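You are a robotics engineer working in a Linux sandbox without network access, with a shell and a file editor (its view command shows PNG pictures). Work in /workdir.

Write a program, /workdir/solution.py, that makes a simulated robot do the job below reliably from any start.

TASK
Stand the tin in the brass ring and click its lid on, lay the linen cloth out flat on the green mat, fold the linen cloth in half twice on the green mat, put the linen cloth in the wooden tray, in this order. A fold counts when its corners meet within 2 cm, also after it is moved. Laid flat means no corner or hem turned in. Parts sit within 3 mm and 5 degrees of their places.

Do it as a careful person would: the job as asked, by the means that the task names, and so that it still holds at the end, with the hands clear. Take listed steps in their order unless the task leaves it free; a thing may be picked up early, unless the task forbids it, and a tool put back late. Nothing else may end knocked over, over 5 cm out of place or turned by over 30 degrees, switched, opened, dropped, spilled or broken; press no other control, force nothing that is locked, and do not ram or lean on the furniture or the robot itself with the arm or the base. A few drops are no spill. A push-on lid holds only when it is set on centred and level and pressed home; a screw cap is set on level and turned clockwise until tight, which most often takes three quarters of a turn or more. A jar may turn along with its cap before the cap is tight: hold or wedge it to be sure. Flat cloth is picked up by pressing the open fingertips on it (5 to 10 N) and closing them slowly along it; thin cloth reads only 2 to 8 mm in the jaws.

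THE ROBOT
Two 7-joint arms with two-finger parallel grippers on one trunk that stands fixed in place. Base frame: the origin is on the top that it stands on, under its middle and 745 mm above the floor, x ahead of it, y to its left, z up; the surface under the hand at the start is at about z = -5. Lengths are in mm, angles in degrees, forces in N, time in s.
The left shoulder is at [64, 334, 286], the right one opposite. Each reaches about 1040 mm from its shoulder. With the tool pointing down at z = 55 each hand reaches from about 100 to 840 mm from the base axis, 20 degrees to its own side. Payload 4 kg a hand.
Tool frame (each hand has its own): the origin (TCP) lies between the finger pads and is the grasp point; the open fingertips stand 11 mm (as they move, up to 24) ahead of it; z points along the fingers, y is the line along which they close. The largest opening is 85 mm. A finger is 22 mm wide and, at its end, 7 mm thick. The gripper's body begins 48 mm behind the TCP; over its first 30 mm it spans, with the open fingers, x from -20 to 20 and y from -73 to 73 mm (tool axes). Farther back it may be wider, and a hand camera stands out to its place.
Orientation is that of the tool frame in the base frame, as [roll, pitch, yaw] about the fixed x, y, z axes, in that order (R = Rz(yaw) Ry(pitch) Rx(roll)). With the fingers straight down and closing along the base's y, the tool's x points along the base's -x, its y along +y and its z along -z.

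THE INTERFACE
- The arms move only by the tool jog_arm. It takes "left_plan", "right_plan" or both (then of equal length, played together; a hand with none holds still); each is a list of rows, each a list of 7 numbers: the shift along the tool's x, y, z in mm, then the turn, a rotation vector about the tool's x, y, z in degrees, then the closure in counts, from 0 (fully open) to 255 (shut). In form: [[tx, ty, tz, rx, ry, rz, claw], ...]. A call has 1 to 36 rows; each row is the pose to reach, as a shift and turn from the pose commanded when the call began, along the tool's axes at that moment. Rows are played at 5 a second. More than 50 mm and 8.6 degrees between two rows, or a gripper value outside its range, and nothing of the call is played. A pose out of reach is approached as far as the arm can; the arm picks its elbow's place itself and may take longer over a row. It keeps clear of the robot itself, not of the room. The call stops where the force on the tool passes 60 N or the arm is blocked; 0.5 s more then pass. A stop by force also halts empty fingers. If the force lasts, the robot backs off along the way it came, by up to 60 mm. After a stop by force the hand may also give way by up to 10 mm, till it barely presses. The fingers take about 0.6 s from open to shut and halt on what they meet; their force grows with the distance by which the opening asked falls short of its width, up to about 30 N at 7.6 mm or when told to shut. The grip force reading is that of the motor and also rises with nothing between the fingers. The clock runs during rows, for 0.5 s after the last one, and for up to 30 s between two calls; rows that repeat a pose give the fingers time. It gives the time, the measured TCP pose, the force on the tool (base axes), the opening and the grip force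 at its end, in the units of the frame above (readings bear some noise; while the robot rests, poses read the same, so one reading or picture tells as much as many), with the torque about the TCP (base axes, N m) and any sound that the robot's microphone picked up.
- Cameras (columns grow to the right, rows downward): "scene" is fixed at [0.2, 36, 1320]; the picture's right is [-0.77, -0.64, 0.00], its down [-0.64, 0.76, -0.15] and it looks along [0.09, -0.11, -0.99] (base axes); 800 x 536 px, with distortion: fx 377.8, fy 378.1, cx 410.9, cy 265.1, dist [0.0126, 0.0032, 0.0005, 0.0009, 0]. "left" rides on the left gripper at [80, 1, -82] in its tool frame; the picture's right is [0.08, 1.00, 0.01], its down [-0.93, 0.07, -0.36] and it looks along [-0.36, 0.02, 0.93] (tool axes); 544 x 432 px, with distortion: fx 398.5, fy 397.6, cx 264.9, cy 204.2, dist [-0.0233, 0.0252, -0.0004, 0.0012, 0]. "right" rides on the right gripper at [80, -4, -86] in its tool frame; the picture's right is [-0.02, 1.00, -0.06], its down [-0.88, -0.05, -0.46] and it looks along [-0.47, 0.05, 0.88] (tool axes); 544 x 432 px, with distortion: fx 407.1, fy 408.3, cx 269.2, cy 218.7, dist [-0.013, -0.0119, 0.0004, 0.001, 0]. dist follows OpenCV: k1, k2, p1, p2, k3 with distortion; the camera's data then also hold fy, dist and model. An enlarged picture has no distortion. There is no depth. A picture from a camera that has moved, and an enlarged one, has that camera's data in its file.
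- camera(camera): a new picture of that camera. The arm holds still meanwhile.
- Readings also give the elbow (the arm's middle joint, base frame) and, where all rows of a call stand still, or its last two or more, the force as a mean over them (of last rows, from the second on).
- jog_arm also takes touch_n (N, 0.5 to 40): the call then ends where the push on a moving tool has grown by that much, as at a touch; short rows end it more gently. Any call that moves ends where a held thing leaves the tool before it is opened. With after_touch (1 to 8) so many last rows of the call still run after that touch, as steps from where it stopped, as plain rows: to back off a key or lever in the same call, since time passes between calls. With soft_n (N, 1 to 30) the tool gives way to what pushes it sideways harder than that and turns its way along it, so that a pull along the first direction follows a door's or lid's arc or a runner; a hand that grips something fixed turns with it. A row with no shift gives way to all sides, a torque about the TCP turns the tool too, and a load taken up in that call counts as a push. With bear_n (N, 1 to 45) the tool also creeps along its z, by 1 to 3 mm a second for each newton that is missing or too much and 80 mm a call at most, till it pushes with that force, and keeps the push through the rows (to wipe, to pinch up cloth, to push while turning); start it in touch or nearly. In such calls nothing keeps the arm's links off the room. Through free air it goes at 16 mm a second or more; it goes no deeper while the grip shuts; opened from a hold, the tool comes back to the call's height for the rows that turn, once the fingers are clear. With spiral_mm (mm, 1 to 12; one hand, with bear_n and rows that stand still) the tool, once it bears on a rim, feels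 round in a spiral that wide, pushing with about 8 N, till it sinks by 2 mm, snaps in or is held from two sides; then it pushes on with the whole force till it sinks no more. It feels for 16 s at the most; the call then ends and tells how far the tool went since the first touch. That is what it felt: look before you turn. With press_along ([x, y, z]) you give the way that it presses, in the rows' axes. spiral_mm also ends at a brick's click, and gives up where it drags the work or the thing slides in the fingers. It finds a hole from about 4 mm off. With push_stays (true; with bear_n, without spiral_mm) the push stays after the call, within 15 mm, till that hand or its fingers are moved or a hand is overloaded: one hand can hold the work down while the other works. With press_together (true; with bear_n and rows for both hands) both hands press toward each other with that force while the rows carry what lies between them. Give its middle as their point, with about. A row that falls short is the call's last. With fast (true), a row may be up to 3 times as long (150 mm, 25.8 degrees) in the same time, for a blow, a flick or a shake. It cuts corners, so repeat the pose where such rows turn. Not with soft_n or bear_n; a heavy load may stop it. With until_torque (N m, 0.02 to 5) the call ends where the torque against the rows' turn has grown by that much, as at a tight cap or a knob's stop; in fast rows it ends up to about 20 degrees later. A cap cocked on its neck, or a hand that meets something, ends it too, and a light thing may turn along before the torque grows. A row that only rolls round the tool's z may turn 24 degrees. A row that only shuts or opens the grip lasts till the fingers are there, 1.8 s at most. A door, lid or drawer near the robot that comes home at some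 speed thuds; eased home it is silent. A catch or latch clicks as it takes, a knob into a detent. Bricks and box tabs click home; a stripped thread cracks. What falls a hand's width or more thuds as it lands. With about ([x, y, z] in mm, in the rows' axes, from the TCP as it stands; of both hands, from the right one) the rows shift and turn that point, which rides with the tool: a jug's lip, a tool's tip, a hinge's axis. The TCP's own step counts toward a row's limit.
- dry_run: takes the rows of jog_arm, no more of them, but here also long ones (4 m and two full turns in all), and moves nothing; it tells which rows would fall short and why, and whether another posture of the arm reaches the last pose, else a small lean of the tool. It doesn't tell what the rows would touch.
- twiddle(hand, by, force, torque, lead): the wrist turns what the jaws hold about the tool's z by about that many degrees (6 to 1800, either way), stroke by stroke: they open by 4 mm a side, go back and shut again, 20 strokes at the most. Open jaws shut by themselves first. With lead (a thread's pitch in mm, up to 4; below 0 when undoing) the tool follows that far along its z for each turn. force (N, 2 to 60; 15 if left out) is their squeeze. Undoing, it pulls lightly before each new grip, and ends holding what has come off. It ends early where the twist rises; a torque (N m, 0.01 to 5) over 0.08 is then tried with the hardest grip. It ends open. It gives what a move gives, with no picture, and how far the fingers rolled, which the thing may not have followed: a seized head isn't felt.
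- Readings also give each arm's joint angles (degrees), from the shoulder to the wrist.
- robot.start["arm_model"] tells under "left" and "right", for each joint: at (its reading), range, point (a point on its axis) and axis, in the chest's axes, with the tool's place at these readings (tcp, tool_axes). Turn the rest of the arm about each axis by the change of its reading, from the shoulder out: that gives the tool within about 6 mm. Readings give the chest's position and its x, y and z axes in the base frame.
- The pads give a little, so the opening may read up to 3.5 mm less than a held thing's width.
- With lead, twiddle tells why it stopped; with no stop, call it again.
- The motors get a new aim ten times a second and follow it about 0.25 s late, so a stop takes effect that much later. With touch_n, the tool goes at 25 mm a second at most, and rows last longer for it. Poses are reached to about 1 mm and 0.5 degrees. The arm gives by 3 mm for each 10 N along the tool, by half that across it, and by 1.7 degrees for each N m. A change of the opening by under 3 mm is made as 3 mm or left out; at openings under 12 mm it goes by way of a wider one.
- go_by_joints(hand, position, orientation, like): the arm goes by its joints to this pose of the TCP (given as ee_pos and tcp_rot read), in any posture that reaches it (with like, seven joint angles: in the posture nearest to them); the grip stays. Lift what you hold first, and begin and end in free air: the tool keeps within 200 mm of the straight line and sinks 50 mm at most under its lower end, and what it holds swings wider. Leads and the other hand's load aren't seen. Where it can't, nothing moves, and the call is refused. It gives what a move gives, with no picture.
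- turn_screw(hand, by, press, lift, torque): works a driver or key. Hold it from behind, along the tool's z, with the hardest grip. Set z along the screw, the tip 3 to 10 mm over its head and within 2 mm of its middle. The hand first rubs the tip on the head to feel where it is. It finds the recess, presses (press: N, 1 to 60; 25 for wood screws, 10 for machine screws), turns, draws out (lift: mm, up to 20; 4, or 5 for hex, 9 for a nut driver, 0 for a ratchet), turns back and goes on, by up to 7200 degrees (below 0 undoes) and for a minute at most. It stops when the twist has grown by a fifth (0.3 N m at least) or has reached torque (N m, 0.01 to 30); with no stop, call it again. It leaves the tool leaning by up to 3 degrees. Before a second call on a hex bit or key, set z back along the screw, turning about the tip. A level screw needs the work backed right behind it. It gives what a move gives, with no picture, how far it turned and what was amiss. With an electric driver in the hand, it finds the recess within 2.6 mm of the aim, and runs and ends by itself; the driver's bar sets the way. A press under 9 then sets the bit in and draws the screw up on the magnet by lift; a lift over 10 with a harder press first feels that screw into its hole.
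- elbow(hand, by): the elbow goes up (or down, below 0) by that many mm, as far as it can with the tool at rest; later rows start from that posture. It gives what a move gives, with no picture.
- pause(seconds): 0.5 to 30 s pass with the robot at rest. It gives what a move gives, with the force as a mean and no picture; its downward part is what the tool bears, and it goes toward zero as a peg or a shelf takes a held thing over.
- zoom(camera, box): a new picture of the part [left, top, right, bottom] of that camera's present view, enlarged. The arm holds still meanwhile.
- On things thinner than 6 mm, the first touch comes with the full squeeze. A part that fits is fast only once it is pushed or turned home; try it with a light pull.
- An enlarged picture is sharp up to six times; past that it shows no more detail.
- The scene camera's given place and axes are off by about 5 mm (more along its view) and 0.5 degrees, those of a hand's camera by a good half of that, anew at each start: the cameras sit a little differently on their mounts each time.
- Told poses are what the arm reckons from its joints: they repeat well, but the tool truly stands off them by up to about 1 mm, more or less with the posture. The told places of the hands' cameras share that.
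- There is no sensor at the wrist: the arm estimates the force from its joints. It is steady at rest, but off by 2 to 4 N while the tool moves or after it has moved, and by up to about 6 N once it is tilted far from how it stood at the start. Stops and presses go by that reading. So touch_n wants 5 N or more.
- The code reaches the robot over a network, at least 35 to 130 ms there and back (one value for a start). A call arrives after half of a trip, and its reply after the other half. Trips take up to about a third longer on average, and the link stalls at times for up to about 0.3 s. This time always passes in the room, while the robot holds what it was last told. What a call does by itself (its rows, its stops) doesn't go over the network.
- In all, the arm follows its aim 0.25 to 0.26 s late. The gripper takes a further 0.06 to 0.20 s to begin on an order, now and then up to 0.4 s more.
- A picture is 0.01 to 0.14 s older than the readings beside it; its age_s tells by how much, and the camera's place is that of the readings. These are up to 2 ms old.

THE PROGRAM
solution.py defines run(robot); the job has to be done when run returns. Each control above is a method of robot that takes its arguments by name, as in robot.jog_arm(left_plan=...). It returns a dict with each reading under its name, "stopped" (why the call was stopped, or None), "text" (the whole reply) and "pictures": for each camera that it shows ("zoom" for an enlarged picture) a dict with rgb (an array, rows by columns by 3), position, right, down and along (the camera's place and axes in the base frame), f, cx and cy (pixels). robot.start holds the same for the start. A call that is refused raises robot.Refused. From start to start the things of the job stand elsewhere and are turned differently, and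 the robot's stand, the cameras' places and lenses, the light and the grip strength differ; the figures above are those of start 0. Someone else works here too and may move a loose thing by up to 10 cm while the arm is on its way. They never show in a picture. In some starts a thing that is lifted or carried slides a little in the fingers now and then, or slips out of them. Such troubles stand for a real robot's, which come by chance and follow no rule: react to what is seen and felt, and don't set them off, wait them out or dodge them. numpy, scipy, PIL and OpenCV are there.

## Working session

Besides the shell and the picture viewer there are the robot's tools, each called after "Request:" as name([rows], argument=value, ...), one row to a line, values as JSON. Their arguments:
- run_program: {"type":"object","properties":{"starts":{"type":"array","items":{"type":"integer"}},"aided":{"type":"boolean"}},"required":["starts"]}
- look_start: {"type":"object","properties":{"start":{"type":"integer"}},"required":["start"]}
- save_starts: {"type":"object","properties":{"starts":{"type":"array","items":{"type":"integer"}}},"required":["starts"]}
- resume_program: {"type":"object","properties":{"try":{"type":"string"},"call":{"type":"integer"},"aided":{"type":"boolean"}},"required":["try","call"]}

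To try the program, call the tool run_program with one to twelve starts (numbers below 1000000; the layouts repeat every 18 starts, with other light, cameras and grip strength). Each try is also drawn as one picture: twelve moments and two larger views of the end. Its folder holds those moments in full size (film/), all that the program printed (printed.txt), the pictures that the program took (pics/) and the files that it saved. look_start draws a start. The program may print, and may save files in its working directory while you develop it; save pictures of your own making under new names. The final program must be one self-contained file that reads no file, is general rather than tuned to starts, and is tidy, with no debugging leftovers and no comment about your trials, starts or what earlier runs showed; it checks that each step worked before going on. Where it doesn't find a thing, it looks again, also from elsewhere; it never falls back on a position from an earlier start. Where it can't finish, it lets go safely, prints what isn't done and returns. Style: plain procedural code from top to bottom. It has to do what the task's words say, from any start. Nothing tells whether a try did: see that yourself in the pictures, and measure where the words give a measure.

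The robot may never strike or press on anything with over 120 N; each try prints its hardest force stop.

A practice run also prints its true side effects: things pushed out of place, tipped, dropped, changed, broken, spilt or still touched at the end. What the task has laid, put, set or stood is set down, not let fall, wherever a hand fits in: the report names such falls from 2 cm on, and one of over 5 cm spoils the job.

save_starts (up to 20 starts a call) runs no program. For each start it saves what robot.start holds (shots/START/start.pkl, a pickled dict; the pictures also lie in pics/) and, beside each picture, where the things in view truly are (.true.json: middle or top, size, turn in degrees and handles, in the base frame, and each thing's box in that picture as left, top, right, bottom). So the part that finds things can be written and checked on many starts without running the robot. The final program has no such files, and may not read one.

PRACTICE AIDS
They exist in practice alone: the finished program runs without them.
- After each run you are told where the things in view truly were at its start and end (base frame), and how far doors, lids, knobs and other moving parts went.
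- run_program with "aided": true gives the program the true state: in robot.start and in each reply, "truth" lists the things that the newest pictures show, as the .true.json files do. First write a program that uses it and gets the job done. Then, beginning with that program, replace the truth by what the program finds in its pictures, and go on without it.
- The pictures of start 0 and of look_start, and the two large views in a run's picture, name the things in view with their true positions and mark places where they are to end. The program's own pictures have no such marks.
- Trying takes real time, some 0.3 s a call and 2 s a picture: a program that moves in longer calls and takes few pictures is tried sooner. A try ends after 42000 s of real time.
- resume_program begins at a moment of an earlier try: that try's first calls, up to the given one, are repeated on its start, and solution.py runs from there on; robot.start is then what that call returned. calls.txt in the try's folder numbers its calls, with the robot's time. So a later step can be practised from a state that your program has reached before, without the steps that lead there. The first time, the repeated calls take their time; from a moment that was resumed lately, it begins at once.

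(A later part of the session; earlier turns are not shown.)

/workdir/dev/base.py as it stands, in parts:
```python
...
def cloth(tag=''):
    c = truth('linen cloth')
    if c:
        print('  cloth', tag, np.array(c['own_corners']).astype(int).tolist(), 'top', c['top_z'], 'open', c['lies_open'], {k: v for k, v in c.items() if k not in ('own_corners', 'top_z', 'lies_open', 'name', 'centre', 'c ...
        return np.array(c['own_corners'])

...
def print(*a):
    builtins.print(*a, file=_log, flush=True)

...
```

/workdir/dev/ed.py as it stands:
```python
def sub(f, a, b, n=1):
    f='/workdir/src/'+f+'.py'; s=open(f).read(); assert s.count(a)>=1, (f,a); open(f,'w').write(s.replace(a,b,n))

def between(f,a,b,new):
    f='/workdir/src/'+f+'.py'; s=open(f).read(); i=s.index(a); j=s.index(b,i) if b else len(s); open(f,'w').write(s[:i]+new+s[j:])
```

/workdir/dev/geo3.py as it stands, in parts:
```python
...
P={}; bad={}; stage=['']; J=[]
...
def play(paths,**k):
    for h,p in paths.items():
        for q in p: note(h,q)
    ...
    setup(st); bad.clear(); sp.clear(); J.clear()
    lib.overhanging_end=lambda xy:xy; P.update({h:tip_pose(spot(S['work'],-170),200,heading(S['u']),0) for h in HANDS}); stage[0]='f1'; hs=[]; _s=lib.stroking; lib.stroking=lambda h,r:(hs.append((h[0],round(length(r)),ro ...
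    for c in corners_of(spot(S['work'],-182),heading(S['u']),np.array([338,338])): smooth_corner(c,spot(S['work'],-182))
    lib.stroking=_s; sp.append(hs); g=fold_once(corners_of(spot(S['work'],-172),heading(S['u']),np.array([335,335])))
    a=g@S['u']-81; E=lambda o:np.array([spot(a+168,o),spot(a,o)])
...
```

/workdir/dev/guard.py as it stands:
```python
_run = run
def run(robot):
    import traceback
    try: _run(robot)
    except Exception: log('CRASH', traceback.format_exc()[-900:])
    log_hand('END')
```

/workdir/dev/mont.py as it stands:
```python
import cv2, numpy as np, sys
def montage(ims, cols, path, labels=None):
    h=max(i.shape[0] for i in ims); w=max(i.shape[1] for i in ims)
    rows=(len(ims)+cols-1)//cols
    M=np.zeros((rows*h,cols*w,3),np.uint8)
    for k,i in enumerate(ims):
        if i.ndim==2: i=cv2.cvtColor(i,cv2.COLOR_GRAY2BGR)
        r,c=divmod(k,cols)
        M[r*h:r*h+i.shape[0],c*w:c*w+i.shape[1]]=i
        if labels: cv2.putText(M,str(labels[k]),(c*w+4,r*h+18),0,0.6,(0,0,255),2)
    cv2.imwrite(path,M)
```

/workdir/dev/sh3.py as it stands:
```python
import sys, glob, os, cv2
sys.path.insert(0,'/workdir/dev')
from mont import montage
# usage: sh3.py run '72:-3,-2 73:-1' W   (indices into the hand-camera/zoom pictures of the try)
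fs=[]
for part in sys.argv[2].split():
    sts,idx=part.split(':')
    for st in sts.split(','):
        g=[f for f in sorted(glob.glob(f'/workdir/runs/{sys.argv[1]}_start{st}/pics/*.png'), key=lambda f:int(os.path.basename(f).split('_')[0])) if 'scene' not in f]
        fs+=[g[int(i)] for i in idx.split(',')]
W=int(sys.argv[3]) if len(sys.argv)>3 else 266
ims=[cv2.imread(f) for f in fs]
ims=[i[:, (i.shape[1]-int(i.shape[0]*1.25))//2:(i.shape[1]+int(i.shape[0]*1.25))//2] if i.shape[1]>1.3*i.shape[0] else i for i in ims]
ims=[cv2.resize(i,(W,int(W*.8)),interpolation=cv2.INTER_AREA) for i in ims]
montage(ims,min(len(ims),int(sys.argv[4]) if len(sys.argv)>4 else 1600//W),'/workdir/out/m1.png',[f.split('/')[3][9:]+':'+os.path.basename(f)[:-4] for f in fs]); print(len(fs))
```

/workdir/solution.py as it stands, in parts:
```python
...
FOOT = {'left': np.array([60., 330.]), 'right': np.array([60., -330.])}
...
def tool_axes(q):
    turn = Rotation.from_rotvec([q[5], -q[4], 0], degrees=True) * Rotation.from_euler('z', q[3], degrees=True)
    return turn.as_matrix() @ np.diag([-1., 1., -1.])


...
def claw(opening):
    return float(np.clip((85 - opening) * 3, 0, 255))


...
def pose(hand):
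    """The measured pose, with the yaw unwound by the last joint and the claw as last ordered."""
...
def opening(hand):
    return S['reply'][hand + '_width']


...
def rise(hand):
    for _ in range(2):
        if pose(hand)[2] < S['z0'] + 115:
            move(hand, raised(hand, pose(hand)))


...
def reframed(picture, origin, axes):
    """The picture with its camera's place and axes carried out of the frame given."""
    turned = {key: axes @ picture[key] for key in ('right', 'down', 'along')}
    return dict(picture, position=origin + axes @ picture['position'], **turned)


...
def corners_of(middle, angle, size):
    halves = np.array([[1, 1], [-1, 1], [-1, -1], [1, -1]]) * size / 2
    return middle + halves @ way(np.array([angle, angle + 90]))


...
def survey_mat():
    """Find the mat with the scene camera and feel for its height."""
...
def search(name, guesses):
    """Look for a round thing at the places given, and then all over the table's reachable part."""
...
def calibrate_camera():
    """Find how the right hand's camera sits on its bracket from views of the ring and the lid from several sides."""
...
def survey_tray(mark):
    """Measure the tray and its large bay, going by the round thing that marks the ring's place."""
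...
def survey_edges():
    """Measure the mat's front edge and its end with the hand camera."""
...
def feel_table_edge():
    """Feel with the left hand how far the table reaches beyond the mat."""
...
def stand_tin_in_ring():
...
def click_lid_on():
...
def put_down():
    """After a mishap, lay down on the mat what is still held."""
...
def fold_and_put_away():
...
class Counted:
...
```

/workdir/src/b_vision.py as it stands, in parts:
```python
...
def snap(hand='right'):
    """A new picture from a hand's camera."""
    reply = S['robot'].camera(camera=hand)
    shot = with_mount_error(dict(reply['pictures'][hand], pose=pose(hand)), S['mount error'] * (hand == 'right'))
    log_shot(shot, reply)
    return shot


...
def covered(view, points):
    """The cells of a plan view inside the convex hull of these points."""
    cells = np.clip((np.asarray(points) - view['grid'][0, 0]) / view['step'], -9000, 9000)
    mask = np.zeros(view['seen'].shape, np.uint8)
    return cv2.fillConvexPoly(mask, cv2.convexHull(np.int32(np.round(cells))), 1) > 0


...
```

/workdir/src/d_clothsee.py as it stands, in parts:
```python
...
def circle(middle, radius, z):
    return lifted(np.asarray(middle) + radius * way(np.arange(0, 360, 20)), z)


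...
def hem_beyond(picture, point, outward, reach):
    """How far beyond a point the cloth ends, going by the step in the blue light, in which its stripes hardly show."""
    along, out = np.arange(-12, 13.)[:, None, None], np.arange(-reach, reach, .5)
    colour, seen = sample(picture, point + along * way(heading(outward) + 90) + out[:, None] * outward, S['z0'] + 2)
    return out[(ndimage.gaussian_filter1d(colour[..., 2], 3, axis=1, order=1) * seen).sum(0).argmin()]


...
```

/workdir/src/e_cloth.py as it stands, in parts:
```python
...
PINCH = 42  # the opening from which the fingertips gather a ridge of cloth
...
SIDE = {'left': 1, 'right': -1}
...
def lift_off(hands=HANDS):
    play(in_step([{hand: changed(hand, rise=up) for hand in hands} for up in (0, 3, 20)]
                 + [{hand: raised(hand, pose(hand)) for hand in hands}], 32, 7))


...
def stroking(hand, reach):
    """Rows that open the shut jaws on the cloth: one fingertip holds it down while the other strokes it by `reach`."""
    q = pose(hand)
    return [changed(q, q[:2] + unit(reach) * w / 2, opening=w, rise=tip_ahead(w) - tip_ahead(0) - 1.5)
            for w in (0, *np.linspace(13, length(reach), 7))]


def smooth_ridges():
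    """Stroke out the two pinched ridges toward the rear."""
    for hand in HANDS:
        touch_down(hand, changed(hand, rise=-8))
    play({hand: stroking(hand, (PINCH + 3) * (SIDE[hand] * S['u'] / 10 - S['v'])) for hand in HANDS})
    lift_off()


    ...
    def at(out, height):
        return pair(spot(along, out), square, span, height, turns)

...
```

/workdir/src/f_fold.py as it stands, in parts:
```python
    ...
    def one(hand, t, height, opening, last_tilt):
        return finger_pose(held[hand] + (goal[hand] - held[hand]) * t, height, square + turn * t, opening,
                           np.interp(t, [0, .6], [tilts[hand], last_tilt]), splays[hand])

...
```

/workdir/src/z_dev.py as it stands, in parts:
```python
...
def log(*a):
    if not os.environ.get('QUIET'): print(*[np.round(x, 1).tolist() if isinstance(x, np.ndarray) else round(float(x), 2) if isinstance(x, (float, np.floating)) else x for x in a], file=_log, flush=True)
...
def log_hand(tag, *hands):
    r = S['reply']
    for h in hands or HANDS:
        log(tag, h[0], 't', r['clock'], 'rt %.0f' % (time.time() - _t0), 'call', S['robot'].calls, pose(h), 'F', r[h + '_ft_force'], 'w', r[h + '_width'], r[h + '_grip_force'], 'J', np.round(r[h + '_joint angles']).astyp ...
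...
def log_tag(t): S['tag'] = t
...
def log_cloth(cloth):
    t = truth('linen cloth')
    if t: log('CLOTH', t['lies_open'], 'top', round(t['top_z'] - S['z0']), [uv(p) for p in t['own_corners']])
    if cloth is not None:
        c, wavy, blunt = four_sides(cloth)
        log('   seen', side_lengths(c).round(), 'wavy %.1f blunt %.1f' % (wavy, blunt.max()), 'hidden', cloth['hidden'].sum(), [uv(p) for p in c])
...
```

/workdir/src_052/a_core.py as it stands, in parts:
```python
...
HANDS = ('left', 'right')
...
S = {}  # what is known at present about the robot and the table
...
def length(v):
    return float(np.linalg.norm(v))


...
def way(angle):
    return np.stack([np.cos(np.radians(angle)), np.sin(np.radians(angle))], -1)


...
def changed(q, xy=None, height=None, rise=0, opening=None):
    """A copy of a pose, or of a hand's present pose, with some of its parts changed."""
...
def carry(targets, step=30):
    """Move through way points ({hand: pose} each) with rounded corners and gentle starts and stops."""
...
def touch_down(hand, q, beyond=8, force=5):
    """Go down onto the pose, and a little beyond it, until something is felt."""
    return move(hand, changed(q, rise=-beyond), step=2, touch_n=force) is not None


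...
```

```bash
cd /workdir && cp -r src src_053 && cd dev && cat > e17.py <<'E'
from ed import sub, between
sub('e_cloth', "HELD = .5 ", "TIP_ROOM = 50  # a pinch leaves creases, and those nearer than this to a corner make it curl\nHELD = .5 ")
between('e_cloth', '    """Pinches near a tip with both', "    prints = np", '''    """Pinches near a tip with both fingertips on the cloth, as (cost, pose); best is a ridge along the axis."""
    near = cloth['grid'][covered(cloth, circle(tip['at'], 80, 0)[:, :2]) & cloth['mask']]
    near = near[np.linalg.norm(near - tip['at'], axis=1) > TIP_ROOM]
    near = near[np.argsort(np.linalg.norm(near - tip['at'], axis=1) + np.abs((near - tip['at']) @ way(axis)) / 2)]
''')
between('e_cloth', 'def smooth_ridges', 'def lay_inward', '''def smooth_ridges():
    """Stroke out the two pinched ridges toward the rear, and draw the cloth after them."""
    for hand in HANDS:
        touch_down(hand, changed(hand, rise=-8))
    rows = {hand: stroking(hand, (PINCH + 3) * (SIDE[hand] * S['u'] / 10 - S['v'])) for hand in HANDS}
    play({hand: path + [changed(path[-1], path[-1][:2] - S['v'] * back) for back in (5, 10, 15)] for hand, path in rows.items()})
    lift_off()


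''')
sub('e_cloth', "range(-302, -150, 10)", "range(-286, -150, 10)")
sub('e_cloth', "rest, height = at(last, 8), ", "rest, height = at(last + 14, 8), ")
sub('e_cloth', "at(last + 10, height), at(last - 2, 25), rest]", "at(last + 5, height), at(last - 2, 40), at(last, 32), rest]")
sub('e_cloth', "((-305, 325), (-303, 300), (-235, 250), (-30, 45), (32, 14))", "((-305, 310), (-303, 284), (-235, 234), (-40, 42), (25, 14))")
sub('e_cloth', "min(-336, rear - 10)", "min(-340, rear - 10)")
sub('f_fold', "* 2.3  #", "* 4.5  #")
between('f_fold', "    goal = {hand: hems[hand] + leftward * 4", "\n    def one(", "    goal = {hand: hems[hand] + forward * (flaps[hand] + 15) for hand in HANDS}\n")
between('f_fold', "    carry([at(.03, 30)", "    log_hand('over')", '''    carry([at(.03, 30), at(.2, .55 * half), at(.42, .8 * half), at(.6, .8 * half), at(.9, 60)], 16)
    log_tag('over')
    for height in (55, 40, 9):  # the other end slides easily, so it is looked at again before each step down
        shots = {hand: snap(hand) for hand in HANDS}
        shifts = {hand: hem_beyond(shots[hand], hems[hand], -forward, 24) for hand in HANDS}
        aside = hem_beyond(shots['right'], rear[1] + forward * (20 - shifts['right']), -leftward, 20)
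        for hand in HANDS:
            if height == 55:  # what it has come forward by so far was drawn into the jaws
                flaps[hand] += max(-4 - shifts[hand], 0)
            goal[hand] = hems[hand] - leftward * (aside + 1) + forward * (flaps[hand] + 13 - shifts[hand])
        log('NOTE shift', *shifts.values(), aside); log_cloth(None)
        carry([at(1, max(height, 30)), at(1, height)], 16)
''')
E
python3 e17.py && python3 - <<'E'
s=open('/workdir/dev/geo3.py').read()
s=s.replace("; hs=[]; _s=lib.stroking; lib.stroking=lambda h,r:(hs.append((h[0],round(length(r)),round(length(P[h][4:6])))),_s(h,r))[1]","")
s='\n'.join(l for l in s.split('\n') if 'smooth_corner' not in l).replace("lib.stroking=_s; sp.append(hs); ","")
open('/workdir/dev/geo3.py','w').write(s)
E
python3 geo3.py; grep -n "snap\|^tilts\|^overh" ../runs/052_start107/log.txt | tail -12; ls ../runs/052_start107/pics | tail -30 | grep png | tr '\n' ' '
```

```text
0 tilts,splays [([60, 25], [14, 0]), ([60, 26], [14, 0])] {}
1 tilts,splays [([60, 29], [14, 0]), ([60, 29], [14, 0])] {}
2 tilts,splays [([60, 27], [14, 0]), ([60, 27], [19, 0])] {}
3 tilts,splays [([60, 13], [14, 0]), ([60, 13], [17, 3])] {('pu', 'l'): (10, ([148, -157, -23], [136, 0, 6, 76]))}
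4 tilts,splays [([60, 32], [14, 0]), ([60, 34], [31, 0])] {}
5 tilts,splays [([60, 39], [14, 0]), ([60, 40], [30, 0])] {}
6 tilts,splays [([60, 19], [14, 0]), ([60, 20], [27, 13])] {}
7 tilts,splays [([60, 35], [14, 0]), ([60, 35], [14, 0])] {}
8 tilts,splays [([60, 41], [14, 0]), ([60, 42], [23, 0])] {}
9 tilts,splays [([60, 33], [14, 0]), ([60, 34], [26, 0])] {}
10 tilts,splays [([60, 44], [14, 0]), ([60, 44], [14, 0])] {}
11 tilts,splays [([60, 33], [14, 0]), ([60, 34], [21, 0])] {}
12 tilts,splays [([60, 43], [14, 0]), ([60, 44], [20, 0])] {}
13 tilts,splays [([60, 42], [14, 0]), ([60, 42], [22, 0])] {}
14 tilts,splays [([60, 38], [14, 0]), ([60, 38], [33, 0])] {}
15 tilts,splays [([60, 21], [14, 0]), ([60, 22], [14, 0])] {}
16 tilts,splays [([60, 36], [14, 0]), ([60, 38], [52, 0])] {}
17 tilts,splays [([34, 16], [25, -7]), ([55, 14], [44, -16])] {}
97:  snap 26 cloth call 126 t 290.6
107:  snap 27 cloth call 147 t 343.2
115:  snap 28 cloth call 162 t 376.2
116:  snap 29 cloth call 164 t 377.6
126:  snap 30 cloth call 182 t 442.8
130:tilts {'left': 34, 'right': 16} {'left': np.float64(23.876949823673215), 'right': np.float64(-6.17309363979576)}
144:  snap 31 cloth call 200 t 480.0
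151:  snap 32 cloth call 212 t 518.5
155:overhangs {'left': np.float64(24.460214895730928), 'right': np.float64(15.818020827825535)}
156:  snap 33 cloth call 214 t 522.6
160:tilts {'left': 53, 'right': 17} {'right': np.float64(-16.0), 'left': np.float64(42.0)}
176:  snap 34 bay call 236 t 570.0
226_left.png 229_right.png 230_left.png 237_right.png 245_left.png 251_right.png 253_right.png 258_right.png 259_left.png 261_right.png 262_left.png 265_scene.png 266_zoom.png 269_left.png 276_right.png 
```

```bash
cd /workdir && sed -n 126,180p runs/052_start107/log.txt | cut -c1-170; python3 dev/sh3.py 052 '107:-16,-15,-14,-13,-12,-11,-8,-7,-6,-5,-2,-1' 300 6
```

```text
  snap 30 cloth call 182 t 442.8
CLOTH 0.51 top 11 [[8, -296, 5], [13, -301, 1], [2, 25, -12], [9, 21, -12]]
   seen [299.0, 169.0, 303.0, 172.0] wavy 3.5 blunt 3.5 hidden 174 [[15, -4], [15, -304], [-154, -307], [-157, -4]]
NOTE excess [-1.0, 2.0] wavy 4 blunt 4 gap 8
tilts {'left': 34, 'right': 16} {'left': np.float64(23.876949823673215), 'right': np.float64(-6.17309363979576)}
under l t 454.6 rt 1050 call 185 [621.0, 31.3, 30.1, 109.6, -25.9, -31.3, 86.0] F [-0.7, 0.4, -0.7] w 56.3 0.0 J [12, 77, 0, 34, -35, 91, 65]
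under r t 454.6 rt 1050 call 185 [640.8, -108.3, 19.6, 101.1, -16.7, 2.9, 51.1] F [-2.4, -1.2, -3.2] w 67.8 0.1 J [18, 72, 3, 35, -10, 88, -94]
CLOTH 0.51 top 15 [[8, -296, 5], [13, -301, 1], [2, 18, 2], [9, 19, 5]]
CLOTH 0.51 top 15 [[8, -296, 5], [13, -301, 1], [2, 18, 2], [9, 19, 5]]
taken l t 458.2 rt 1068 call 188 [634.2, 35.0, 24.9, 109.5, -25.6, -31.5, 255.0] F [0.6, 0.6, 0.1] w 1.6 40.0 J [11, 81, 0, 27, -35, 94, 64]
taken r t 458.2 rt 1068 call 188 [652.1, -106.7, 25.5, 101.4, -16.9, 2.6, 255.0] F [-2.0, -1.1, 1.0] w 3.2 6.3 J [18, 75, 3, 28, -10, 92, -94]
CLOTH 0.48 top 22 [[9, -296, 4], [13, -301, 1], [-1, 16, 1], [-1, 7, 9]]
CLOTH 0.48 top 22 [[9, -296, 4], [13, -301, 1], [-1, 16, 1], [-1, 7, 9]]
over l t 465.6 rt 1112 call 191 [355.2, -24.5, 32.0, 102.2, 5.0, -23.5, 255.0] F [1.3, 0.1, 0.1] w 1.6 39.6 J [22, 42, -26, 124, -47, -3, 86]
over r t 465.6 rt 1112 call 191 [386.9, -159.6, 32.4, 102.1, -1.4, 6.6, 255.0] F [-1.1, -1.0, 6.1] w 1.9 39.7 J [20, 35, -3, 122, -13, 22, -88]
CLOTH 0.27 top 34 [[9, -297, 7], [14, -302, 1], [2, -247, 28], [1, -265, 13]]
CLOTH 0.27 top 34 [[9, -297, 7], [14, -302, 1], [2, -247, 28], [1, -265, 13]]
FOLD2 {'left': 0, 'right': 0}
  snap 31 cloth call 200 t 480.0
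CLOTH 0.27 top 17 [[9, -297, 6], [14, -302, 1], [5, -272, 9], [7, -272, 10]]
   seen [178.0, 169.0, 173.0, 173.0] wavy 4.0 blunt 4.4 hidden 0 [[13, -126], [17, -304], [-151, -313], [-160, -140]]
NOTE excess [8.0, -1.0, 3.0, 3.0] wavy 4 blunt 4 gap 32
pushed -2.4 l t 507.5 rt 1196 call 206 [463.2, 44.7, 6.2, 12.1, -0.3, -0.4, 0.0] F [-4.7, -1.1, 8.3] w 86.4 3.2 J [19, 51, -26, 96, 31, 40, 107]
CLOTH 0.26 top 20 [[101, 21, 3], [106, 26, -3], [75, 17, 10], [75, 18, 10]]
   ! 508.8 {'stopped': 'stopped in row 4 (left hand): the held thing left the tool; the commanded pose is now the measured one'}
  snap 32 cloth call 212 t 518.5
CLOTH 0.26 top 18 [[101, 25, -1], [105, 29, -6], [74, 21, 9], [75, 23, 8]]
   seen [127.0, 175.0, 141.0, 180.0] wavy 3.6 blunt 2.7 hidden 183 [[111, -4], [120, -131], [-54, -144], [-69, -4]]
NOTE excess [5.0, 10.0] wavy 4 blunt 3 gap 35
overhangs {'left': np.float64(24.460214895730928), 'right': np.float64(15.818020827825535)}
  snap 33 cloth call 214 t 522.6
    round lid on the tin 0.54
    tray [558.0, -338.0] 97.5 [284.0, 218.0] 0.62 40
bay [553.5, -302.0] 97.5 [197.9, 205.0] {'name': 'wooden tray', 'top': [553.0, -303.0, 2.0], 'size': [200.0, 206.0], 'yaw': 97.0}
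tilts {'left': 53, 'right': 17} {'right': np.float64(-16.0), 'left': np.float64(42.0)}
under l t 538.5 rt 1231 call 218 [601.7, 128.8, 36.2, 123.8, -31.5, -55.3, 45.0] F [-1.9, 1.4, -1.2] w 70.4 0.0 J [-4, 82, -2, 41, -48, 99, 71]
under r t 538.5 rt 1231 call 218 [616.6, -25.6, 19.1, 99.8, -19.8, 12.8, 53.0] F [-3.1, -2.6, -2.3] w 67.8 0.1 J [20, 74, 1, 35, -20, 87, -96]
CLOTH 0.27 top 18 [[98, 21, 18], [105, 27, 14], [73, 21, 12], [73, 23, 12]]
CLOTH 0.27 top 18 [[97, 21, 18], [105, 27, 15], [73, 21, 12], [73, 23, 12]]
taken l t 541.7 rt 1246 call 221 [625.9, 137.7, 16.6, 123.6, -31.2, -55.7, 255.0] F [-4.3, -0.6, 6.3] w 1.6 39.3 J [-5, 89, -3, 26, -48, 104, 66]
taken r t 541.7 rt 1246 call 221 [632.0, -24.4, 27.2, 99.7, -19.3, 12.7, 255.0] F [-2.0, -1.9, 4.6] w 3.5 8.3 J [20, 76, 1, 27, -19, 91, -97]
CLOTH 0.25 top 35 [[98, 16, 8], [103, 19, 10], [41, 30, 11], [59, 15, 13]]
CLOTH 0.25 top 35 [[98, 16, 8], [103, 19, 10], [41, 30, 11], [59, 15, 13]]
hung l t 546.3 rt 1276 call 224 [568.0, 32.6, 202.7, 112.3, -10.5, -46.3, 255.0] F [-0.6, 0.8, -0.9] w 1.6 40.0 J [6, 46, -4, 77, -48, 70, 82]
hung r t 546.3 rt 1276 call 224 [573.1, -128.6, 192.9, 102.1, -3.8, 15.3, 255.0] F [0.9, 0.0, -0.6] w 3.5 7.9 J [13, 38, 1, 76, -18, 68, -83]
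CLOTH 0.09 top 199 [[8, -55, 187], [12, -53, 190], [-44, -56, 191], [-20, -76, 155]]
in tray l t 556.5 rt 1343 call 228 [618.3, -209.4, 33.8, 106.9, -14.5, -45.4, 255.0] F [-0.3, 0.8, 3.5] w 1.6 39.9 J [26, 80, -4, 32, -48, 68, 66]
in tray r t 556.5 rt 1343 call 228 [619.3, -371.0, 33.0, 97.3, -2.0, 15.7, 255.0] F [-4.4, -1.1, 7.3] w 3.5 8.9 J [-10, 54, 4, 76, -22, 58, -57]
CLOTH 0.25 top 41 [[-239, -57, 18], [-234, -55, 21], [-294, -58, 17], [-269, -90, 16]]
TRAY
  snap 34 bay call 236 t 570.0
CLOTH 0.27 top 42 [[-241, -51, 12], [-238, -44, 9], [-294, -56, 13], [-270, -90, 15]]
   seen [156.0, 156.0, 146.0, 156.0] wavy 11.5 blunt 8.5 hidden 105 [[-254, -54], [-250, -210], [-406, -213], [-410, -67]]
NOTE excess [-14.0, -14.0, -24.0, -14.0] wavy 12 blunt 8 gap 57
END l t 570.0 rt 1363 call 236 [449.7, 399.7, 230.1, 107.6, -0.0, 0.1, 0.0] F [1.2, -0.7, -0.1] w 84.8 0.0 J [-10, 16, 1, 102, 0, 62, 83]
12
```

View /workdir/out/m1.png

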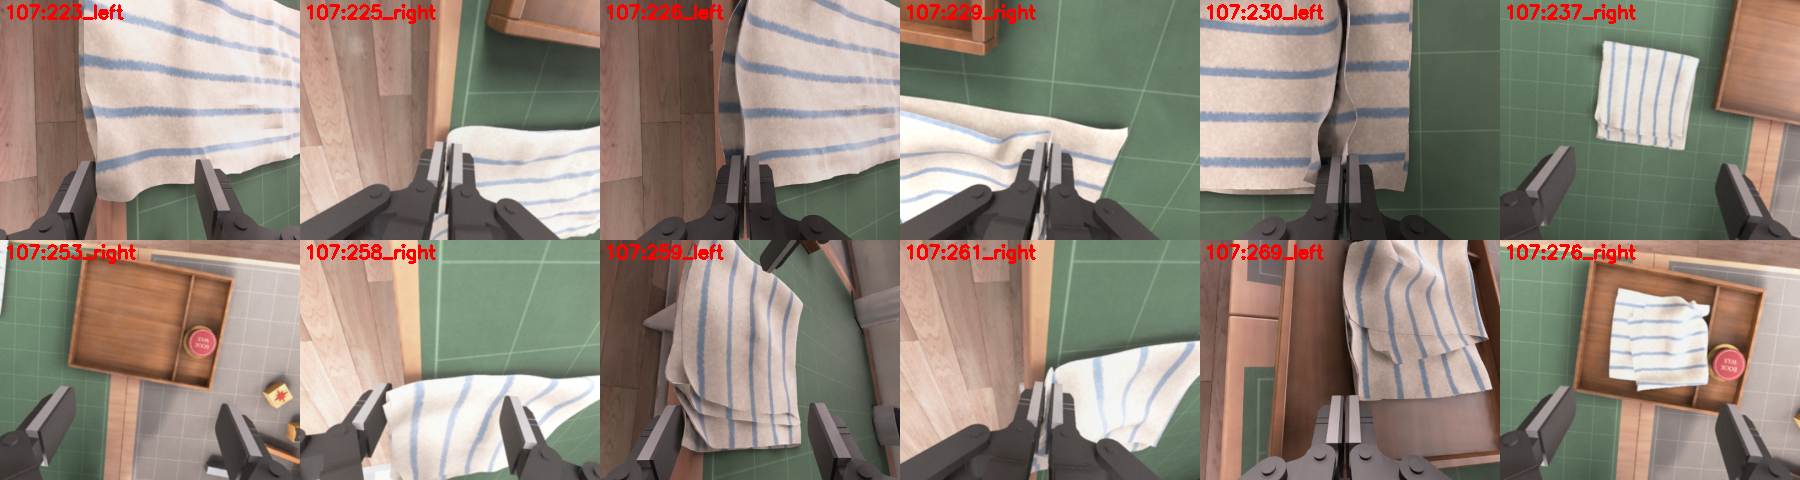

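```bash
cd /workdir && cat > src/y_run.py <<'E'
# ---------------------------------------------------------------- the whole job

def wake_up(robot):
    S.update({'robot': robot, 'reply': robot.start, 'z0': 0., 'mount error': np.zeros(6), 'heard': '',
              'claw': {hand: claw(robot.start[hand + '_width']) for hand in HANDS},
              'pressed': {hand: 0 for hand in HANDS},
              'dice': np.random.default_rng(0), 'fetches': 0, 'crumpled': []})
    q = pose('right')
    S['mount'] = reframed(robot.start['pictures']['right'], -tool_axes(q).T @ q[:3], tool_axes(q).T)


def survey():
    survey_mat()
    calibrate_camera()
    survey_tray('ring')
    survey_edges()


def close_tin_in_ring():
    stand_tin_in_ring()
    click_lid_on()


def deal_with_cloth():
    survey_tray('lid on the tin')
    S['work'] = max((corners_of(*S['tray']) @ S['u']).max() + 195, FOOT['right'] @ S['u'] - 50)
    log('WORK', S['work'])
    feel_table_edge()
    fold_and_put_away()


def let_go_safely():
    """Set down what is still held and take both hands up."""
    if 'work' in S:
        put_down()
    for hand in HANDS:
        if claw(opening(hand) - 5) < S['claw'][hand]:
            touch_down(hand, changed(hand, height=15))
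            play({hand: [changed(hand, opening=opening(hand) + 16)] * 2})
        rise(hand)


def run(robot):
    robot = Counted(robot)  # dev
    wake_up(robot)
    steps = [(survey, 'finding the mat, the tray and the ring'),
             (stand_tin_in_ring, 'standing the tin in the ring'),
             (click_lid_on, 'clicking the lid on'),
             (deal_with_cloth, 'laying the cloth flat, folding it twice and putting it in the tray')]
    try:
        while steps:
            steps[0][0]()
            steps.pop(0)
    except (GiveUp, robot.Refused) as reason:
        log('GiveUp:', reason)
        print('Stopped: %s. Not done: %s.' % (reason, '; '.join(name for _, name in steps)))
        with suppress(GiveUp, robot.Refused):
            let_go_safely()


E
python3 - <<'E'
import sys; sys.path.insert(0,'/workdir/dev')
from ed import sub, between
between('y_run','def close_tin_in_ring','def deal_with','')
sub('a_core','from itertools','from contextlib import suppress\nfrom itertools')
sub('z_dev','LIMIT = 3000','LIMIT = 3300')
E
cat > dev/final.py <<'E'
# builds the final file from src without the development lines
import ast, glob, re, sys
text=''.join(open(f).read() for f in sorted(glob.glob('/workdir/src/*.py')) if 'z_dev' not in f)
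lines=text.split('\n'); drop=set()
for node in ast.walk(ast.parse(text)):
    dev=isinstance(node,ast.Expr) and isinstance(node.value,ast.Call) and isinstance(node.value.func,ast.Name) and re.match(r'log(_|$)',node.value.func.id)
    dev=dev or isinstance(node,ast.Assign) and isinstance(node.targets[0],ast.Name) and node.targets[0].id.startswith('log_')
    if dev:
        assert lines[node.lineno-1].strip().startswith('log') or lines[node.lineno-1].endswith('# dev'), lines[node.lineno-1]
        drop|=set(range(node.lineno-1,node.end_lineno))
out='\n'.join(l for k,l in enumerate(lines) if k not in drop and not l.endswith('# dev')).rstrip()+'\n'
ast.parse(out); assert not re.search(r'(?<!np\.)\blog(_\w+)?\(',out) and 'truth' not in out
open(sys.argv[1] if len(sys.argv)>1 else '/workdir/solution.py','w').write(out); print(out.count('\n'),'lines, longest',max(map(len,out.split('\n'))))
E
python3 dev/final.py /workdir/out/final.py; python3 -m pyflakes out/final.py 2>&1 | head; cat src/*.py dev/guard.py > solution.py
```

```text
1662 lines, longest 131
python3.13: No module named pyflakes
```

Request:
run_program(starts=[126,128,129,132,133,134,136,138,140,141,142,143], aided=true)

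```text
start 126: the program ran to its end; ended at 1476 s after 617 calls; force stops 0; side effects: linen on the floor; picture: runs/055_start126/film.png
truly, at the start (base frame, mm): wooden tray middle [666.0, -292.0, 7.0], turned 144.0 degrees; wax tin middle [653.0, -318.0, 16.0], turned 144.0 degrees; tin lid middle [590.0, -261.0, 7.0], turned 144.0 degrees; linen cloth middle [444.0, -433.0, 14.0], its own corners [[457.0, -403.0, -5.0], [445.0, -303.0, 8.0], [365.0, -499.0, -5.0], [478.0, -511.0, -5.0]], 28% lying open; green mat top [101.0, -75.0, -5.0], turned 139.0 degrees; wooden tray top [635.0, -269.0, 1.0], turned 144.0 degrees; letter i block middle [655.0, -537.0, 6.0], turned 164.0 degrees; wooden reglet middle [666.0, -614.0, 6.0], turned 139.0 degrees; metal furniture bar middle [660.0, -664.0, 6.0], turned 141.0 degrees; star block middle [728.0, -530.0, 6.0], turned 172.0 degrees; spring quoin middle [606.0, -728.0, 12.0], turned 87.0 degrees
truly, at the end (base frame, mm): wooden tray middle [666.0, -292.0, 7.0], turned 144.0 degrees; wax tin middle [741.0, -370.0, 16.0], turned 144.0 degrees; tin lid middle [741.0, -370.0, 27.0], turned 145.0 degrees; linen cloth middle [445.0, 102.0, -735.0], its own corners [[502.0, -16.0, -745.0], [374.0, 240.0, -745.0], [351.0, 195.0, -745.0], [497.0, -77.0, -745.0]], 28% lying open; green mat top [101.0, -75.0, -5.0], turned 139.0 degrees; wooden tray top [636.0, -269.0, 1.0], turned 144.0 degrees; letter i block middle [655.0, -537.0, 6.0], turned 164.0 degrees; wooden reglet middle [666.0, -614.0, 6.0], turned 139.0 degrees; metal furniture bar middle [660.0, -664.0, 6.0], turned 141.0 degrees; spring quoin middle [606.0, -728.0, 12.0], turned 87.0 degrees; star block middle [728.0, -530.0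, 6.0], turned 172.0 degrees
Stopped: the cloth was not found. Not done: laying the cloth flat, folding it twice and putting it in the tray.

start 128: the program ran to its end; ended at 1659 s after 708 calls; force stops 0; side effects: linen is still touched; picture: runs/055_start128/film.png
truly, at the start (base frame, mm): wooden tray middle [629.0, -328.0, 6.0], turned 125.0 degrees; wax tin middle [607.0, -351.0, 16.0], turned 125.0 degrees; tin lid middle [564.0, -272.0, 6.0], turned 125.0 degrees; linen cloth middle [490.0, -532.0, 14.0], its own corners [[518.0, -520.0, -6.0], [517.0, -413.0, 9.0], [377.0, -574.0, -6.0], [512.0, -599.0, -6.0]], 25% lying open; green mat top [139.0, -99.0, -7.0], turned 132.0 degrees; wooden tray top [605.0, -294.0, 0.0], turned 125.0 degrees; metal furniture bar middle [547.0, -702.0, 4.0], turned 148.0 degrees; letter i block middle [626.0, -632.0, 4.0], turned 113.0 degrees; spring quoin middle [534.0, -799.0, 11.0], turned 86.0 degrees; wooden reglet middle [659.0, -722.0, 3.0], turned 111.0 degrees; star block middle [716.0, -613.0, 5.0], turned 105.0 degrees
truly, at the end (base frame, mm): wooden tray middle [629.0, -328.0, 6.0], turned 125.0 degrees; wax tin middle [678.0, -433.0, 16.0], turned 126.0 degrees; tin lid middle [678.0, -433.0, 28.0], turned 126.0 degrees; linen cloth middle [378.0, -61.0, 301.0], its own corners [[489.0, -174.0, 332.0], [388.0, -33.0, 195.0], [280.0, 61.0, 322.0], [371.0, -67.0, 193.0]], 16% lying open; green mat top [139.0, -99.0, -7.0], turned 132.0 degrees; wooden tray top [606.0, -294.0, 0.0], turned 125.0 degrees

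start 129: the program ran to its end; ended at 1697 s after 662 calls; force stops 0; side effects: linen is still touched; picture: runs/055_start129/film.png
truly, at the start (base frame, mm): wooden tray middle [683.0, -161.0, 8.0], turned 149.0 degrees; wax tin middle [672.0, -189.0, 17.0], turned 149.0 degrees; tin lid middle [604.0, -136.0, 8.0], turned 149.0 degrees; linen cloth middle [493.0, -361.0, 17.0], its own corners [[508.0, -340.0, -4.0], [500.0, -236.0, 10.0], [395.0, -400.0, -4.0], [558.0, -458.0, -4.0]], 27% lying open; green mat top [123.0, -26.0, -4.0], turned 145.0 degrees; wooden tray top [650.0, -141.0, 2.0], turned 149.0 degrees
truly, at the end (base frame, mm): wooden tray middle [683.0, -161.0, 8.0], turned 149.0 degrees; tin lid middle [764.0, -234.0, 29.0], turned 148.0 degrees; linen cloth middle [383.0, 37.0, 221.0], its own corners [[252.0, 131.0, 306.0], [513.0, -50.0, 305.0], [516.0, -63.0, 70.0], [263.0, 129.0, 71.0]], 10% lying open; green mat top [123.0, -26.0, -4.0], turned 145.0 degrees; wooden tray top [650.0, -141.0, 2.0], turned 149.0 degrees

start 132: the program ran to its end; ended at 1727 s after 691 calls; force stops 0; side effects: linen is still touched; picture: runs/055_start132/film.png
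truly, at the start (base frame, mm): wooden tray middle [743.0, -280.0, 4.0], turned 138.0 degrees; wax tin middle [726.0, -307.0, 13.0], turned 138.0 degrees; tin lid middle [669.0, -240.0, 4.0], turned 138.0 degrees; linen cloth middle [573.0, -529.0, 10.0], its own corners [[606.0, -514.0, -8.0], [633.0, -403.0, 8.0], [483.0, -568.0, -8.0], [584.0, -673.0, -8.0]], 30% lying open; green mat top [176.0, -103.0, -8.0], turned 142.0 degrees; wooden tray top [714.0, -254.0, -2.0], turned 138.0 degrees; letter i block middle [749.0, -516.0, 4.0], turned 172.0 degrees; spring quoin middle [683.0, -696.0, 9.0], turned 113.0 degrees; wooden reglet middle [749.0, -591.0, 2.0], turned 148.0 degrees; metal furniture bar middle [756.0, -660.0, 2.0], turned 150.0 degrees; star block middle [806.0, -513.0, 4.0], turned -166.0 degrees
truly, at the end (base frame, mm): wooden tray middle [743.0, -280.0, 4.0], turned 138.0 degrees; wax tin middle [811.0, -370.0, 13.0], turned 138.0 degrees; tin lid middle [811.0, -370.0, 26.0], turned 138.0 degrees; linen cloth middle [353.0, 132.0, 0.0], its own corners [[341.0, 236.0, 4.0], [339.0, 238.0, 5.0], [329.0, 241.0, 3.0], [357.0, 232.0, -5.0]], 23% lying open; green mat top [176.0, -103.0, -8.0], turned 142.0 degrees; wooden tray top [714.0, -254.0, -2.0], turned 138.0 degrees

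start 133: the program ran to its end; ended at 961 s after 424 calls; force stops 0; side effects: none; picture: runs/055_start133/film.png
truly, at the start (base frame, mm): wooden tray middle [578.0, -338.0, 10.0], turned 135.0 degrees; wax tin middle [560.0, -363.0, 19.0], turned 135.0 degrees; tin lid middle [508.0, -296.0, 10.0], turned 135.0 degrees; linen cloth middle [355.0, -462.0, 21.0], its own corners [[385.0, -455.0, -1.0], [392.0, -357.0, -1.0], [260.0, -506.0, -1.0], [355.0, -572.0, -1.0]], 27% lying open; green mat top [57.0, -70.0, -2.0], turned 132.0 degrees; wooden tray top [551.0, -311.0, 4.0], turned 135.0 degrees; letter i block middle [577.0, -566.0, 9.0], turned 169.0 degrees; metal furniture bar middle [500.0, -695.0, 8.0], turned 121.0 degrees; wooden reglet middle [560.0, -661.0, 8.0], turned 144.0 degrees; star block middle [604.0, -628.0, 9.0], turned 132.0 degrees; spring quoin middle [438.0, -757.0, 16.0], turned 88.0 degrees; letter b block middle [674.0, -620.0, 10.0], turned 157.0 degrees
truly, at the end (base frame, mm): wooden tray middle [578.0, -338.0, 10.0], turned 135.0 degrees; wax tin middle [640.0, -428.0, 19.0], turned 135.0 degrees; tin lid middle [640.0, -428.0, 31.0], turned 134.0 degrees; linen cloth middle [561.0, -307.0, 9.0], its own corners [[554.0, -194.0, 18.0], [569.0, -209.0, 16.0], [548.0, -199.0, 6.0], [554.0, -197.0, 16.0]], 26% lying open; green mat top [57.0, -70.0, -2.0], turned 132.0 degrees; wooden tray top [551.0, -311.0, 4.0], turned 135.0 degrees; letter i block middle [577.0, -566.0, 9.0], turned 169.0 degrees; star block middle [604.0, -628.0, 9.0], turned 132.0 degrees; wooden reglet middle [560.0, -661.0, 8.0], turned 144.0 degrees

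start 134: the program ran to its end; ended at 1323 s after 578 calls; force stops 0; side effects: none; picture: runs/055_start134/film.png
truly, at the start (base frame, mm): wooden tray middle [542.0, -462.0, 7.0], turned 127.0 degrees; wax tin middle [521.0, -484.0, 16.0], turned 127.0 degrees; tin lid middle [478.0, -411.0, 7.0], turned 127.0 degrees; linen cloth middle [301.0, -586.0, 16.0], its own corners [[329.0, -569.0, -4.0], [347.0, -467.0, 3.0], [199.0, -608.0, -4.0], [257.0, -715.0, -4.0]], 31% lying open; green mat top [81.0, -131.0, -5.0], turned 123.0 degrees; wooden tray top [518.0, -432.0, 2.0], turned 127.0 degrees; letter i block middle [512.0, -685.0, 6.0], turned 83.0 degrees; star block middle [597.0, -746.0, 8.0], turned 101.0 degrees; wooden reglet middle [528.0, -824.0, 6.0], turned 87.0 degrees; metal furniture bar middle [440.0, -854.0, 5.0], turned 121.0 degrees; spring quoin middle [370.0, -851.0, 12.0], turned 109.0 degrees; letter b block middle [624.0, -810.0, 7.0], turned 102.0 degrees
truly, at the end (base frame, mm): wooden tray middle [542.0, -462.0, 7.0], turned 127.0 degrees; wax tin middle [591.0, -560.0, 16.0], turned 127.0 degrees; tin lid middle [591.0, -560.0, 28.0], turned 128.0 degrees; linen cloth middle [228.0, -220.0, 5.0], its own corners [[325.0, -122.0, 2.0], [124.0, -36.0, -3.0], [200.0, -251.0, 10.0], [319.0, -330.0, 22.0]], 40% lying open; green mat top [81.0, -131.0, -5.0], turned 123.0 degrees

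start 136: the program ran to its end; ended at 1729 s after 708 calls; force stops 0; side effects: linen is still touched; picture: runs/055_start136/film.png
truly, at the start (base frame, mm): wooden tray middle [495.0, -425.0, 12.0], turned 128.0 degrees; wax tin middle [474.0, -448.0, 21.0], turned 128.0 degrees; tin lid middle [428.0, -372.0, 12.0], turned 128.0 degrees; linen cloth middle [252.0, -601.0, 22.0], its own corners [[280.0, -612.0, 0.0], [328.0, -510.0, 14.0], [151.0, -623.0, 0.0], [274.0, -681.0, 0.0]], 23% lying open; green mat top [24.0, -88.0, -1.0], turned 123.0 degrees; wooden tray top [471.0, -393.0, 6.0], turned 128.0 degrees; letter i block middle [406.0, -661.0, 11.0], turned 155.0 degrees; star block middle [502.0, -705.0, 11.0], turned 101.0 degrees; wooden reglet middle [387.0, -721.0, 9.0], turned 147.0 degrees; spring quoin middle [308.0, -780.0, 17.0], turned 109.0 degrees
truly, at the end (base frame, mm): wooden tray middle [496.0, -426.0, 12.0], turned 128.0 degrees; tin lid middle [548.0, -527.0, 33.0], turned 128.0 degrees; linen cloth middle [204.0, -167.0, 6.0], its own corners [[95.0, 16.0, 0.0], [197.0, -109.0, 0.0], [357.0, -333.0, 0.0], [198.0, -174.0, 0.0]], 25% lying open; green mat top [24.0, -88.0, -1.0], turned 123.0 degrees; wooden tray top [472.0, -394.0, 6.0], turned 128.0 degrees; letter i block middle [406.0, -661.0, 11.0], turned 155.0 degrees; wooden reglet middle [387.0, -721.0, 9.0], turned 147.0 degrees

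start 138: the program ran to its end; ended at 1610 s after 642 calls; force stops 0; side effects: linen is still touched; picture: runs/055_start138/film.png
truly, at the start (base frame, mm): wooden tray middle [540.0, -444.0, 5.0], turned 124.0 degrees; wax tin middle [518.0, -465.0, 14.0], turned 124.0 degrees; tin lid middle [478.0, -388.0, 5.0], turned 124.0 degrees; linen cloth middle [331.0, -637.0, 13.0], its own corners [[353.0, -601.0, -6.0], [351.0, -508.0, 10.0], [254.0, -707.0, 6.0], [360.0, -739.0, -6.0]], 28% lying open; green mat top [35.0, -116.0, -7.0], turned 128.0 degrees; wooden tray top [518.0, -412.0, -1.0], turned 124.0 degrees; letter i block middle [470.0, -654.0, 5.0], turned 130.0 degrees; star block middle [573.0, -693.0, 6.0], turned 163.0 degrees; metal furniture bar middle [431.0, -726.0, 3.0], turned 118.0 degrees; wooden reglet middle [504.0, -770.0, 3.0], turned 115.0 degrees; letter b block middle [584.0, -816.0, 5.0], turned 138.0 degrees; spring quoin middle [419.0, -870.0, 10.0], turned 138.0 degrees
truly, at the end (base frame, mm): wooden tray middle [540.0, -444.0, 5.0], turned 124.0 degrees; tin lid middle [583.0, -544.0, 26.0], turned 123.0 degrees; linen cloth middle [284.0, -181.0, -4.0], its own corners [[273.0, 31.0, 2.0], [70.0, -165.0, 13.0], [277.0, -409.0, -6.0], [474.0, -200.0, -6.0]], 90% lying open; green mat top [35.0, -116.0, -7.0], turned 128.0 degrees; wooden tray top [518.0, -412.0, -1.0], turned 124.0 degrees; letter i block middle [470.0, -654.0, 5.0], turned 130.0 degrees
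truly, parts that move: third window handle turns from 0 (shut) to 90 (open) degrees: 0 at the start, 0 to 0 on the way, 0 at the end

start 140: the program ran to its end; ended at 1763 s after 739 calls; force stops 0; side effects: linen is still touched; picture: runs/055_start140/film.png
truly, at the start (base frame, mm): wooden tray middle [628.0, -475.0, 7.0], turned 128.0 degrees; wax tin middle [608.0, -502.0, 17.0], turned 128.0 degrees; tin lid middle [560.0, -424.0, 7.0], turned 128.0 degrees; linen cloth middle [424.0, -641.0, 14.0], its own corners [[449.0, -617.0, -5.0], [435.0, -523.0, 13.0], [332.0, -717.0, -5.0], [484.0, -691.0, -5.0]], 27% lying open; green mat top [120.0, -165.0, -6.0], turned 129.0 degrees; wooden tray top [603.0, -443.0, 1.0], turned 128.0 degrees; letter i block middle [537.0, -673.0, 5.0], turned 84.0 degrees; wooden reglet middle [556.0, -779.0, 4.0], turned 129.0 degrees; metal furniture bar middle [533.0, -862.0, 5.0], turned 114.0 degrees; star block middle [679.0, -723.0, 7.0], turned 141.0 degrees
truly, at the end (base frame, mm): wooden tray middle [629.0, -475.0, 7.0], turned 128.0 degrees; wax tin middle [684.0, -579.0, 17.0], turned 123.0 degrees; tin lid middle [684.0, -579.0, 30.0], turned 128.0 degrees; linen cloth middle [318.0, -188.0, -2.0], its own corners [[185.0, -118.0, -5.0], [353.0, -18.0, 3.0], [529.0, -230.0, -4.0], [326.0, -323.0, -4.0]], 66% lying open; wooden tray top [603.0, -443.0, 1.0], turned 128.0 degrees; letter i block middle [537.0, -673.0, 5.0], turned 84.0 degrees

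start 141: the program ran to its end; ended at 1668 s after 659 calls; force stops 0; side effects: linen is still touched; picture: runs/055_start141/film.png
truly, at the start (base frame, mm): wooden tray middle [689.0, -278.0, 6.0], turned 140.0 degrees; wax tin middle [674.0, -304.0, 15.0], turned 140.0 degrees; tin lid middle [615.0, -241.0, 6.0], turned 140.0 degrees; linen cloth middle [447.0, -466.0, 15.0], its own corners [[473.0, -452.0, -5.0], [467.0, -355.0, -5.0], [338.0, -500.0, -5.0], [482.0, -579.0, -5.0]], 28% lying open; green mat top [127.0, -68.0, -6.0], turned 138.0 degrees; wooden tray top [660.0, -253.0, 0.0], turned 140.0 degrees; letter i block middle [668.0, -491.0, 6.0], turned 109.0 degrees; wooden reglet middle [663.0, -578.0, 5.0], turned 124.0 degrees; spring quoin middle [591.0, -729.0, 10.0], turned 157.0 degrees; star block middle [744.0, -535.0, 5.0], turned 113.0 degrees
truly, at the end (base frame, mm): wooden tray middle [690.0, -275.0, 6.0], turned 140.0 degrees; wax tin middle [760.0, -360.0, 15.0], turned 140.0 degrees; tin lid middle [760.0, -360.0, 27.0], turned 141.0 degrees; linen cloth middle [366.0, -82.0, -4.0], its own corners [[344.0, 125.0, -5.0], [571.0, -53.0, 4.0], [341.0, -289.0, -4.0], [160.0, -93.0, -5.0]], 87% lying open; green mat top [127.0, -68.0, -6.0], turned 138.0 degrees; wooden tray top [660.0, -250.0, 0.0], turned 140.0 degrees; letter i block middle [668.0, -491.0, 6.0], turned 109.0 degrees

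start 142: the program ran to its end; ended at 1499 s after 608 calls; force stops 0; side effects: none; picture: runs/055_start142/film.png
truly, at the start (base frame, mm): wooden tray middle [658.0, -556.0, 3.0], turned 125.0 degrees; wax tin middle [636.0, -577.0, 12.0], turned 125.0 degrees; tin lid middle [595.0, -501.0, 3.0], turned 125.0 degrees; linen cloth middle [443.0, -681.0, 11.0], its own corners [[457.0, -765.0, -7.0], [475.0, -554.0, -9.0], [439.0, -618.0, -9.0], [463.0, -734.0, -9.0]], 25% lying open; green mat top [127.0, -156.0, -9.0], turned 125.0 degrees; wooden tray top [636.0, -524.0, -3.0], turned 125.0 degrees; letter i block middle [528.0, -686.0, 2.0], turned 136.0 degrees; star block middle [592.0, -784.0, 3.0], turned 109.0 degrees; wooden reglet middle [553.0, -828.0, 0.0], turned 112.0 degrees; metal furniture bar middle [493.0, -852.0, 1.0], turned 120.0 degrees; spring quoin middle [408.0, -848.0, 8.0], turned 72.0 degrees; letter b block middle [661.0, -817.0, 2.0], turned 145.0 degrees
truly, at the end (base frame, mm): wooden tray middle [658.0, -556.0, 3.0], turned 125.0 degrees; wax tin middle [703.0, -658.0, 12.0], turned 133.0 degrees; tin lid middle [703.0, -658.0, 24.0], turned 125.0 degrees; linen cloth middle [646.0, -522.0, 1.0], its own corners [[655.0, -409.0, 2.0], [663.0, -417.0, 2.0], [661.0, -416.0, -1.0], [662.0, -414.0, 0.0]], 26% lying open; green mat top [127.0, -156.0, -9.0], turned 125.0 degrees; wooden tray top [636.0, -524.0, -3.0], turned 125.0 degrees; letter i block middle [527.0, -680.0, 2.0], turned 117.0 degrees; star block middle [592.0, -784.0, 3.0], turned 109.0 degrees; letter b block middle [661.0, -817.0, 2.0], turned 145.0 degrees; wooden reglet middle [553.0, -828.0, 0.0], turned 112.0 degrees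; metal furniture bar middle [493.0, -852.0, 1.0], turned 120.0 degrees; spring quoin middle [408.0, -848.0, 8.0], turned 72.0 degrees

start 143: the program ran to its end; ended at 1795 s after 699 calls; force stops 0; side effects: none; picture: runs/055_start143/film.png
truly, at the start (base frame, mm): wooden tray middle [558.0, -339.0, 8.0], turned 97.0 degrees; wax tin middle [530.0, -347.0, 16.0], turned 97.0 degrees; tin lid middle [529.0, -266.0, 8.0], turned 97.0 degrees; linen cloth middle [250.0, -366.0, 13.0], its own corners [[288.0, -373.0, -3.0], [365.0, -292.0, 9.0], [125.0, -330.0, -3.0], [171.0, -448.0, -3.0]], 29% lying open; wooden tray top [553.0, -303.0, 2.0], turned 97.0 degrees; star block middle [501.0, -634.0, 8.0], turned 142.0 degrees; letter i block middle [409.0, -547.0, 8.0], turned 110.0 degrees; wooden reglet middle [385.0, -665.0, 6.0], turned 86.0 degrees; letter b block middle [437.0, -705.0, 7.0], turned 108.0 degrees; metal furniture bar middle [311.0, -607.0, 6.0], turned 95.0 degrees; spring quoin middle [230.0, -630.0, 12.0], turned 75.0 degrees; type chase middle [454.0, -876.0, 7.0], turned 91.0 degrees; bookplate leaflet middle [182.0, -940.0, 135.0], turned 87.0 degrees
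truly, at the end (base frame, mm): wooden tray middle [558.0, -339.0, 8.0], turned 97.0 degrees; wax tin middle [552.0, -444.0, 16.0], turned 98.0 degrees; tin lid middle [552.0, -444.0, 27.0], turned 97.0 degrees; linen cloth middle [395.0, -89.0, 0.0], its own corners [[535.0, 20.0, 14.0], [230.0, -39.0, 0.0], [222.0, -57.0, 1.0], [535.0, -7.0, 10.0]], 49% lying open; green mat top [240.0, 153.0, -4.0], turned 102.0 degrees; wooden tray top [553.0, -303.0, 2.0], turned 97.0 degrees; letter i block middle [409.0, -547.0, 8.0], turned 110.0 degrees
```

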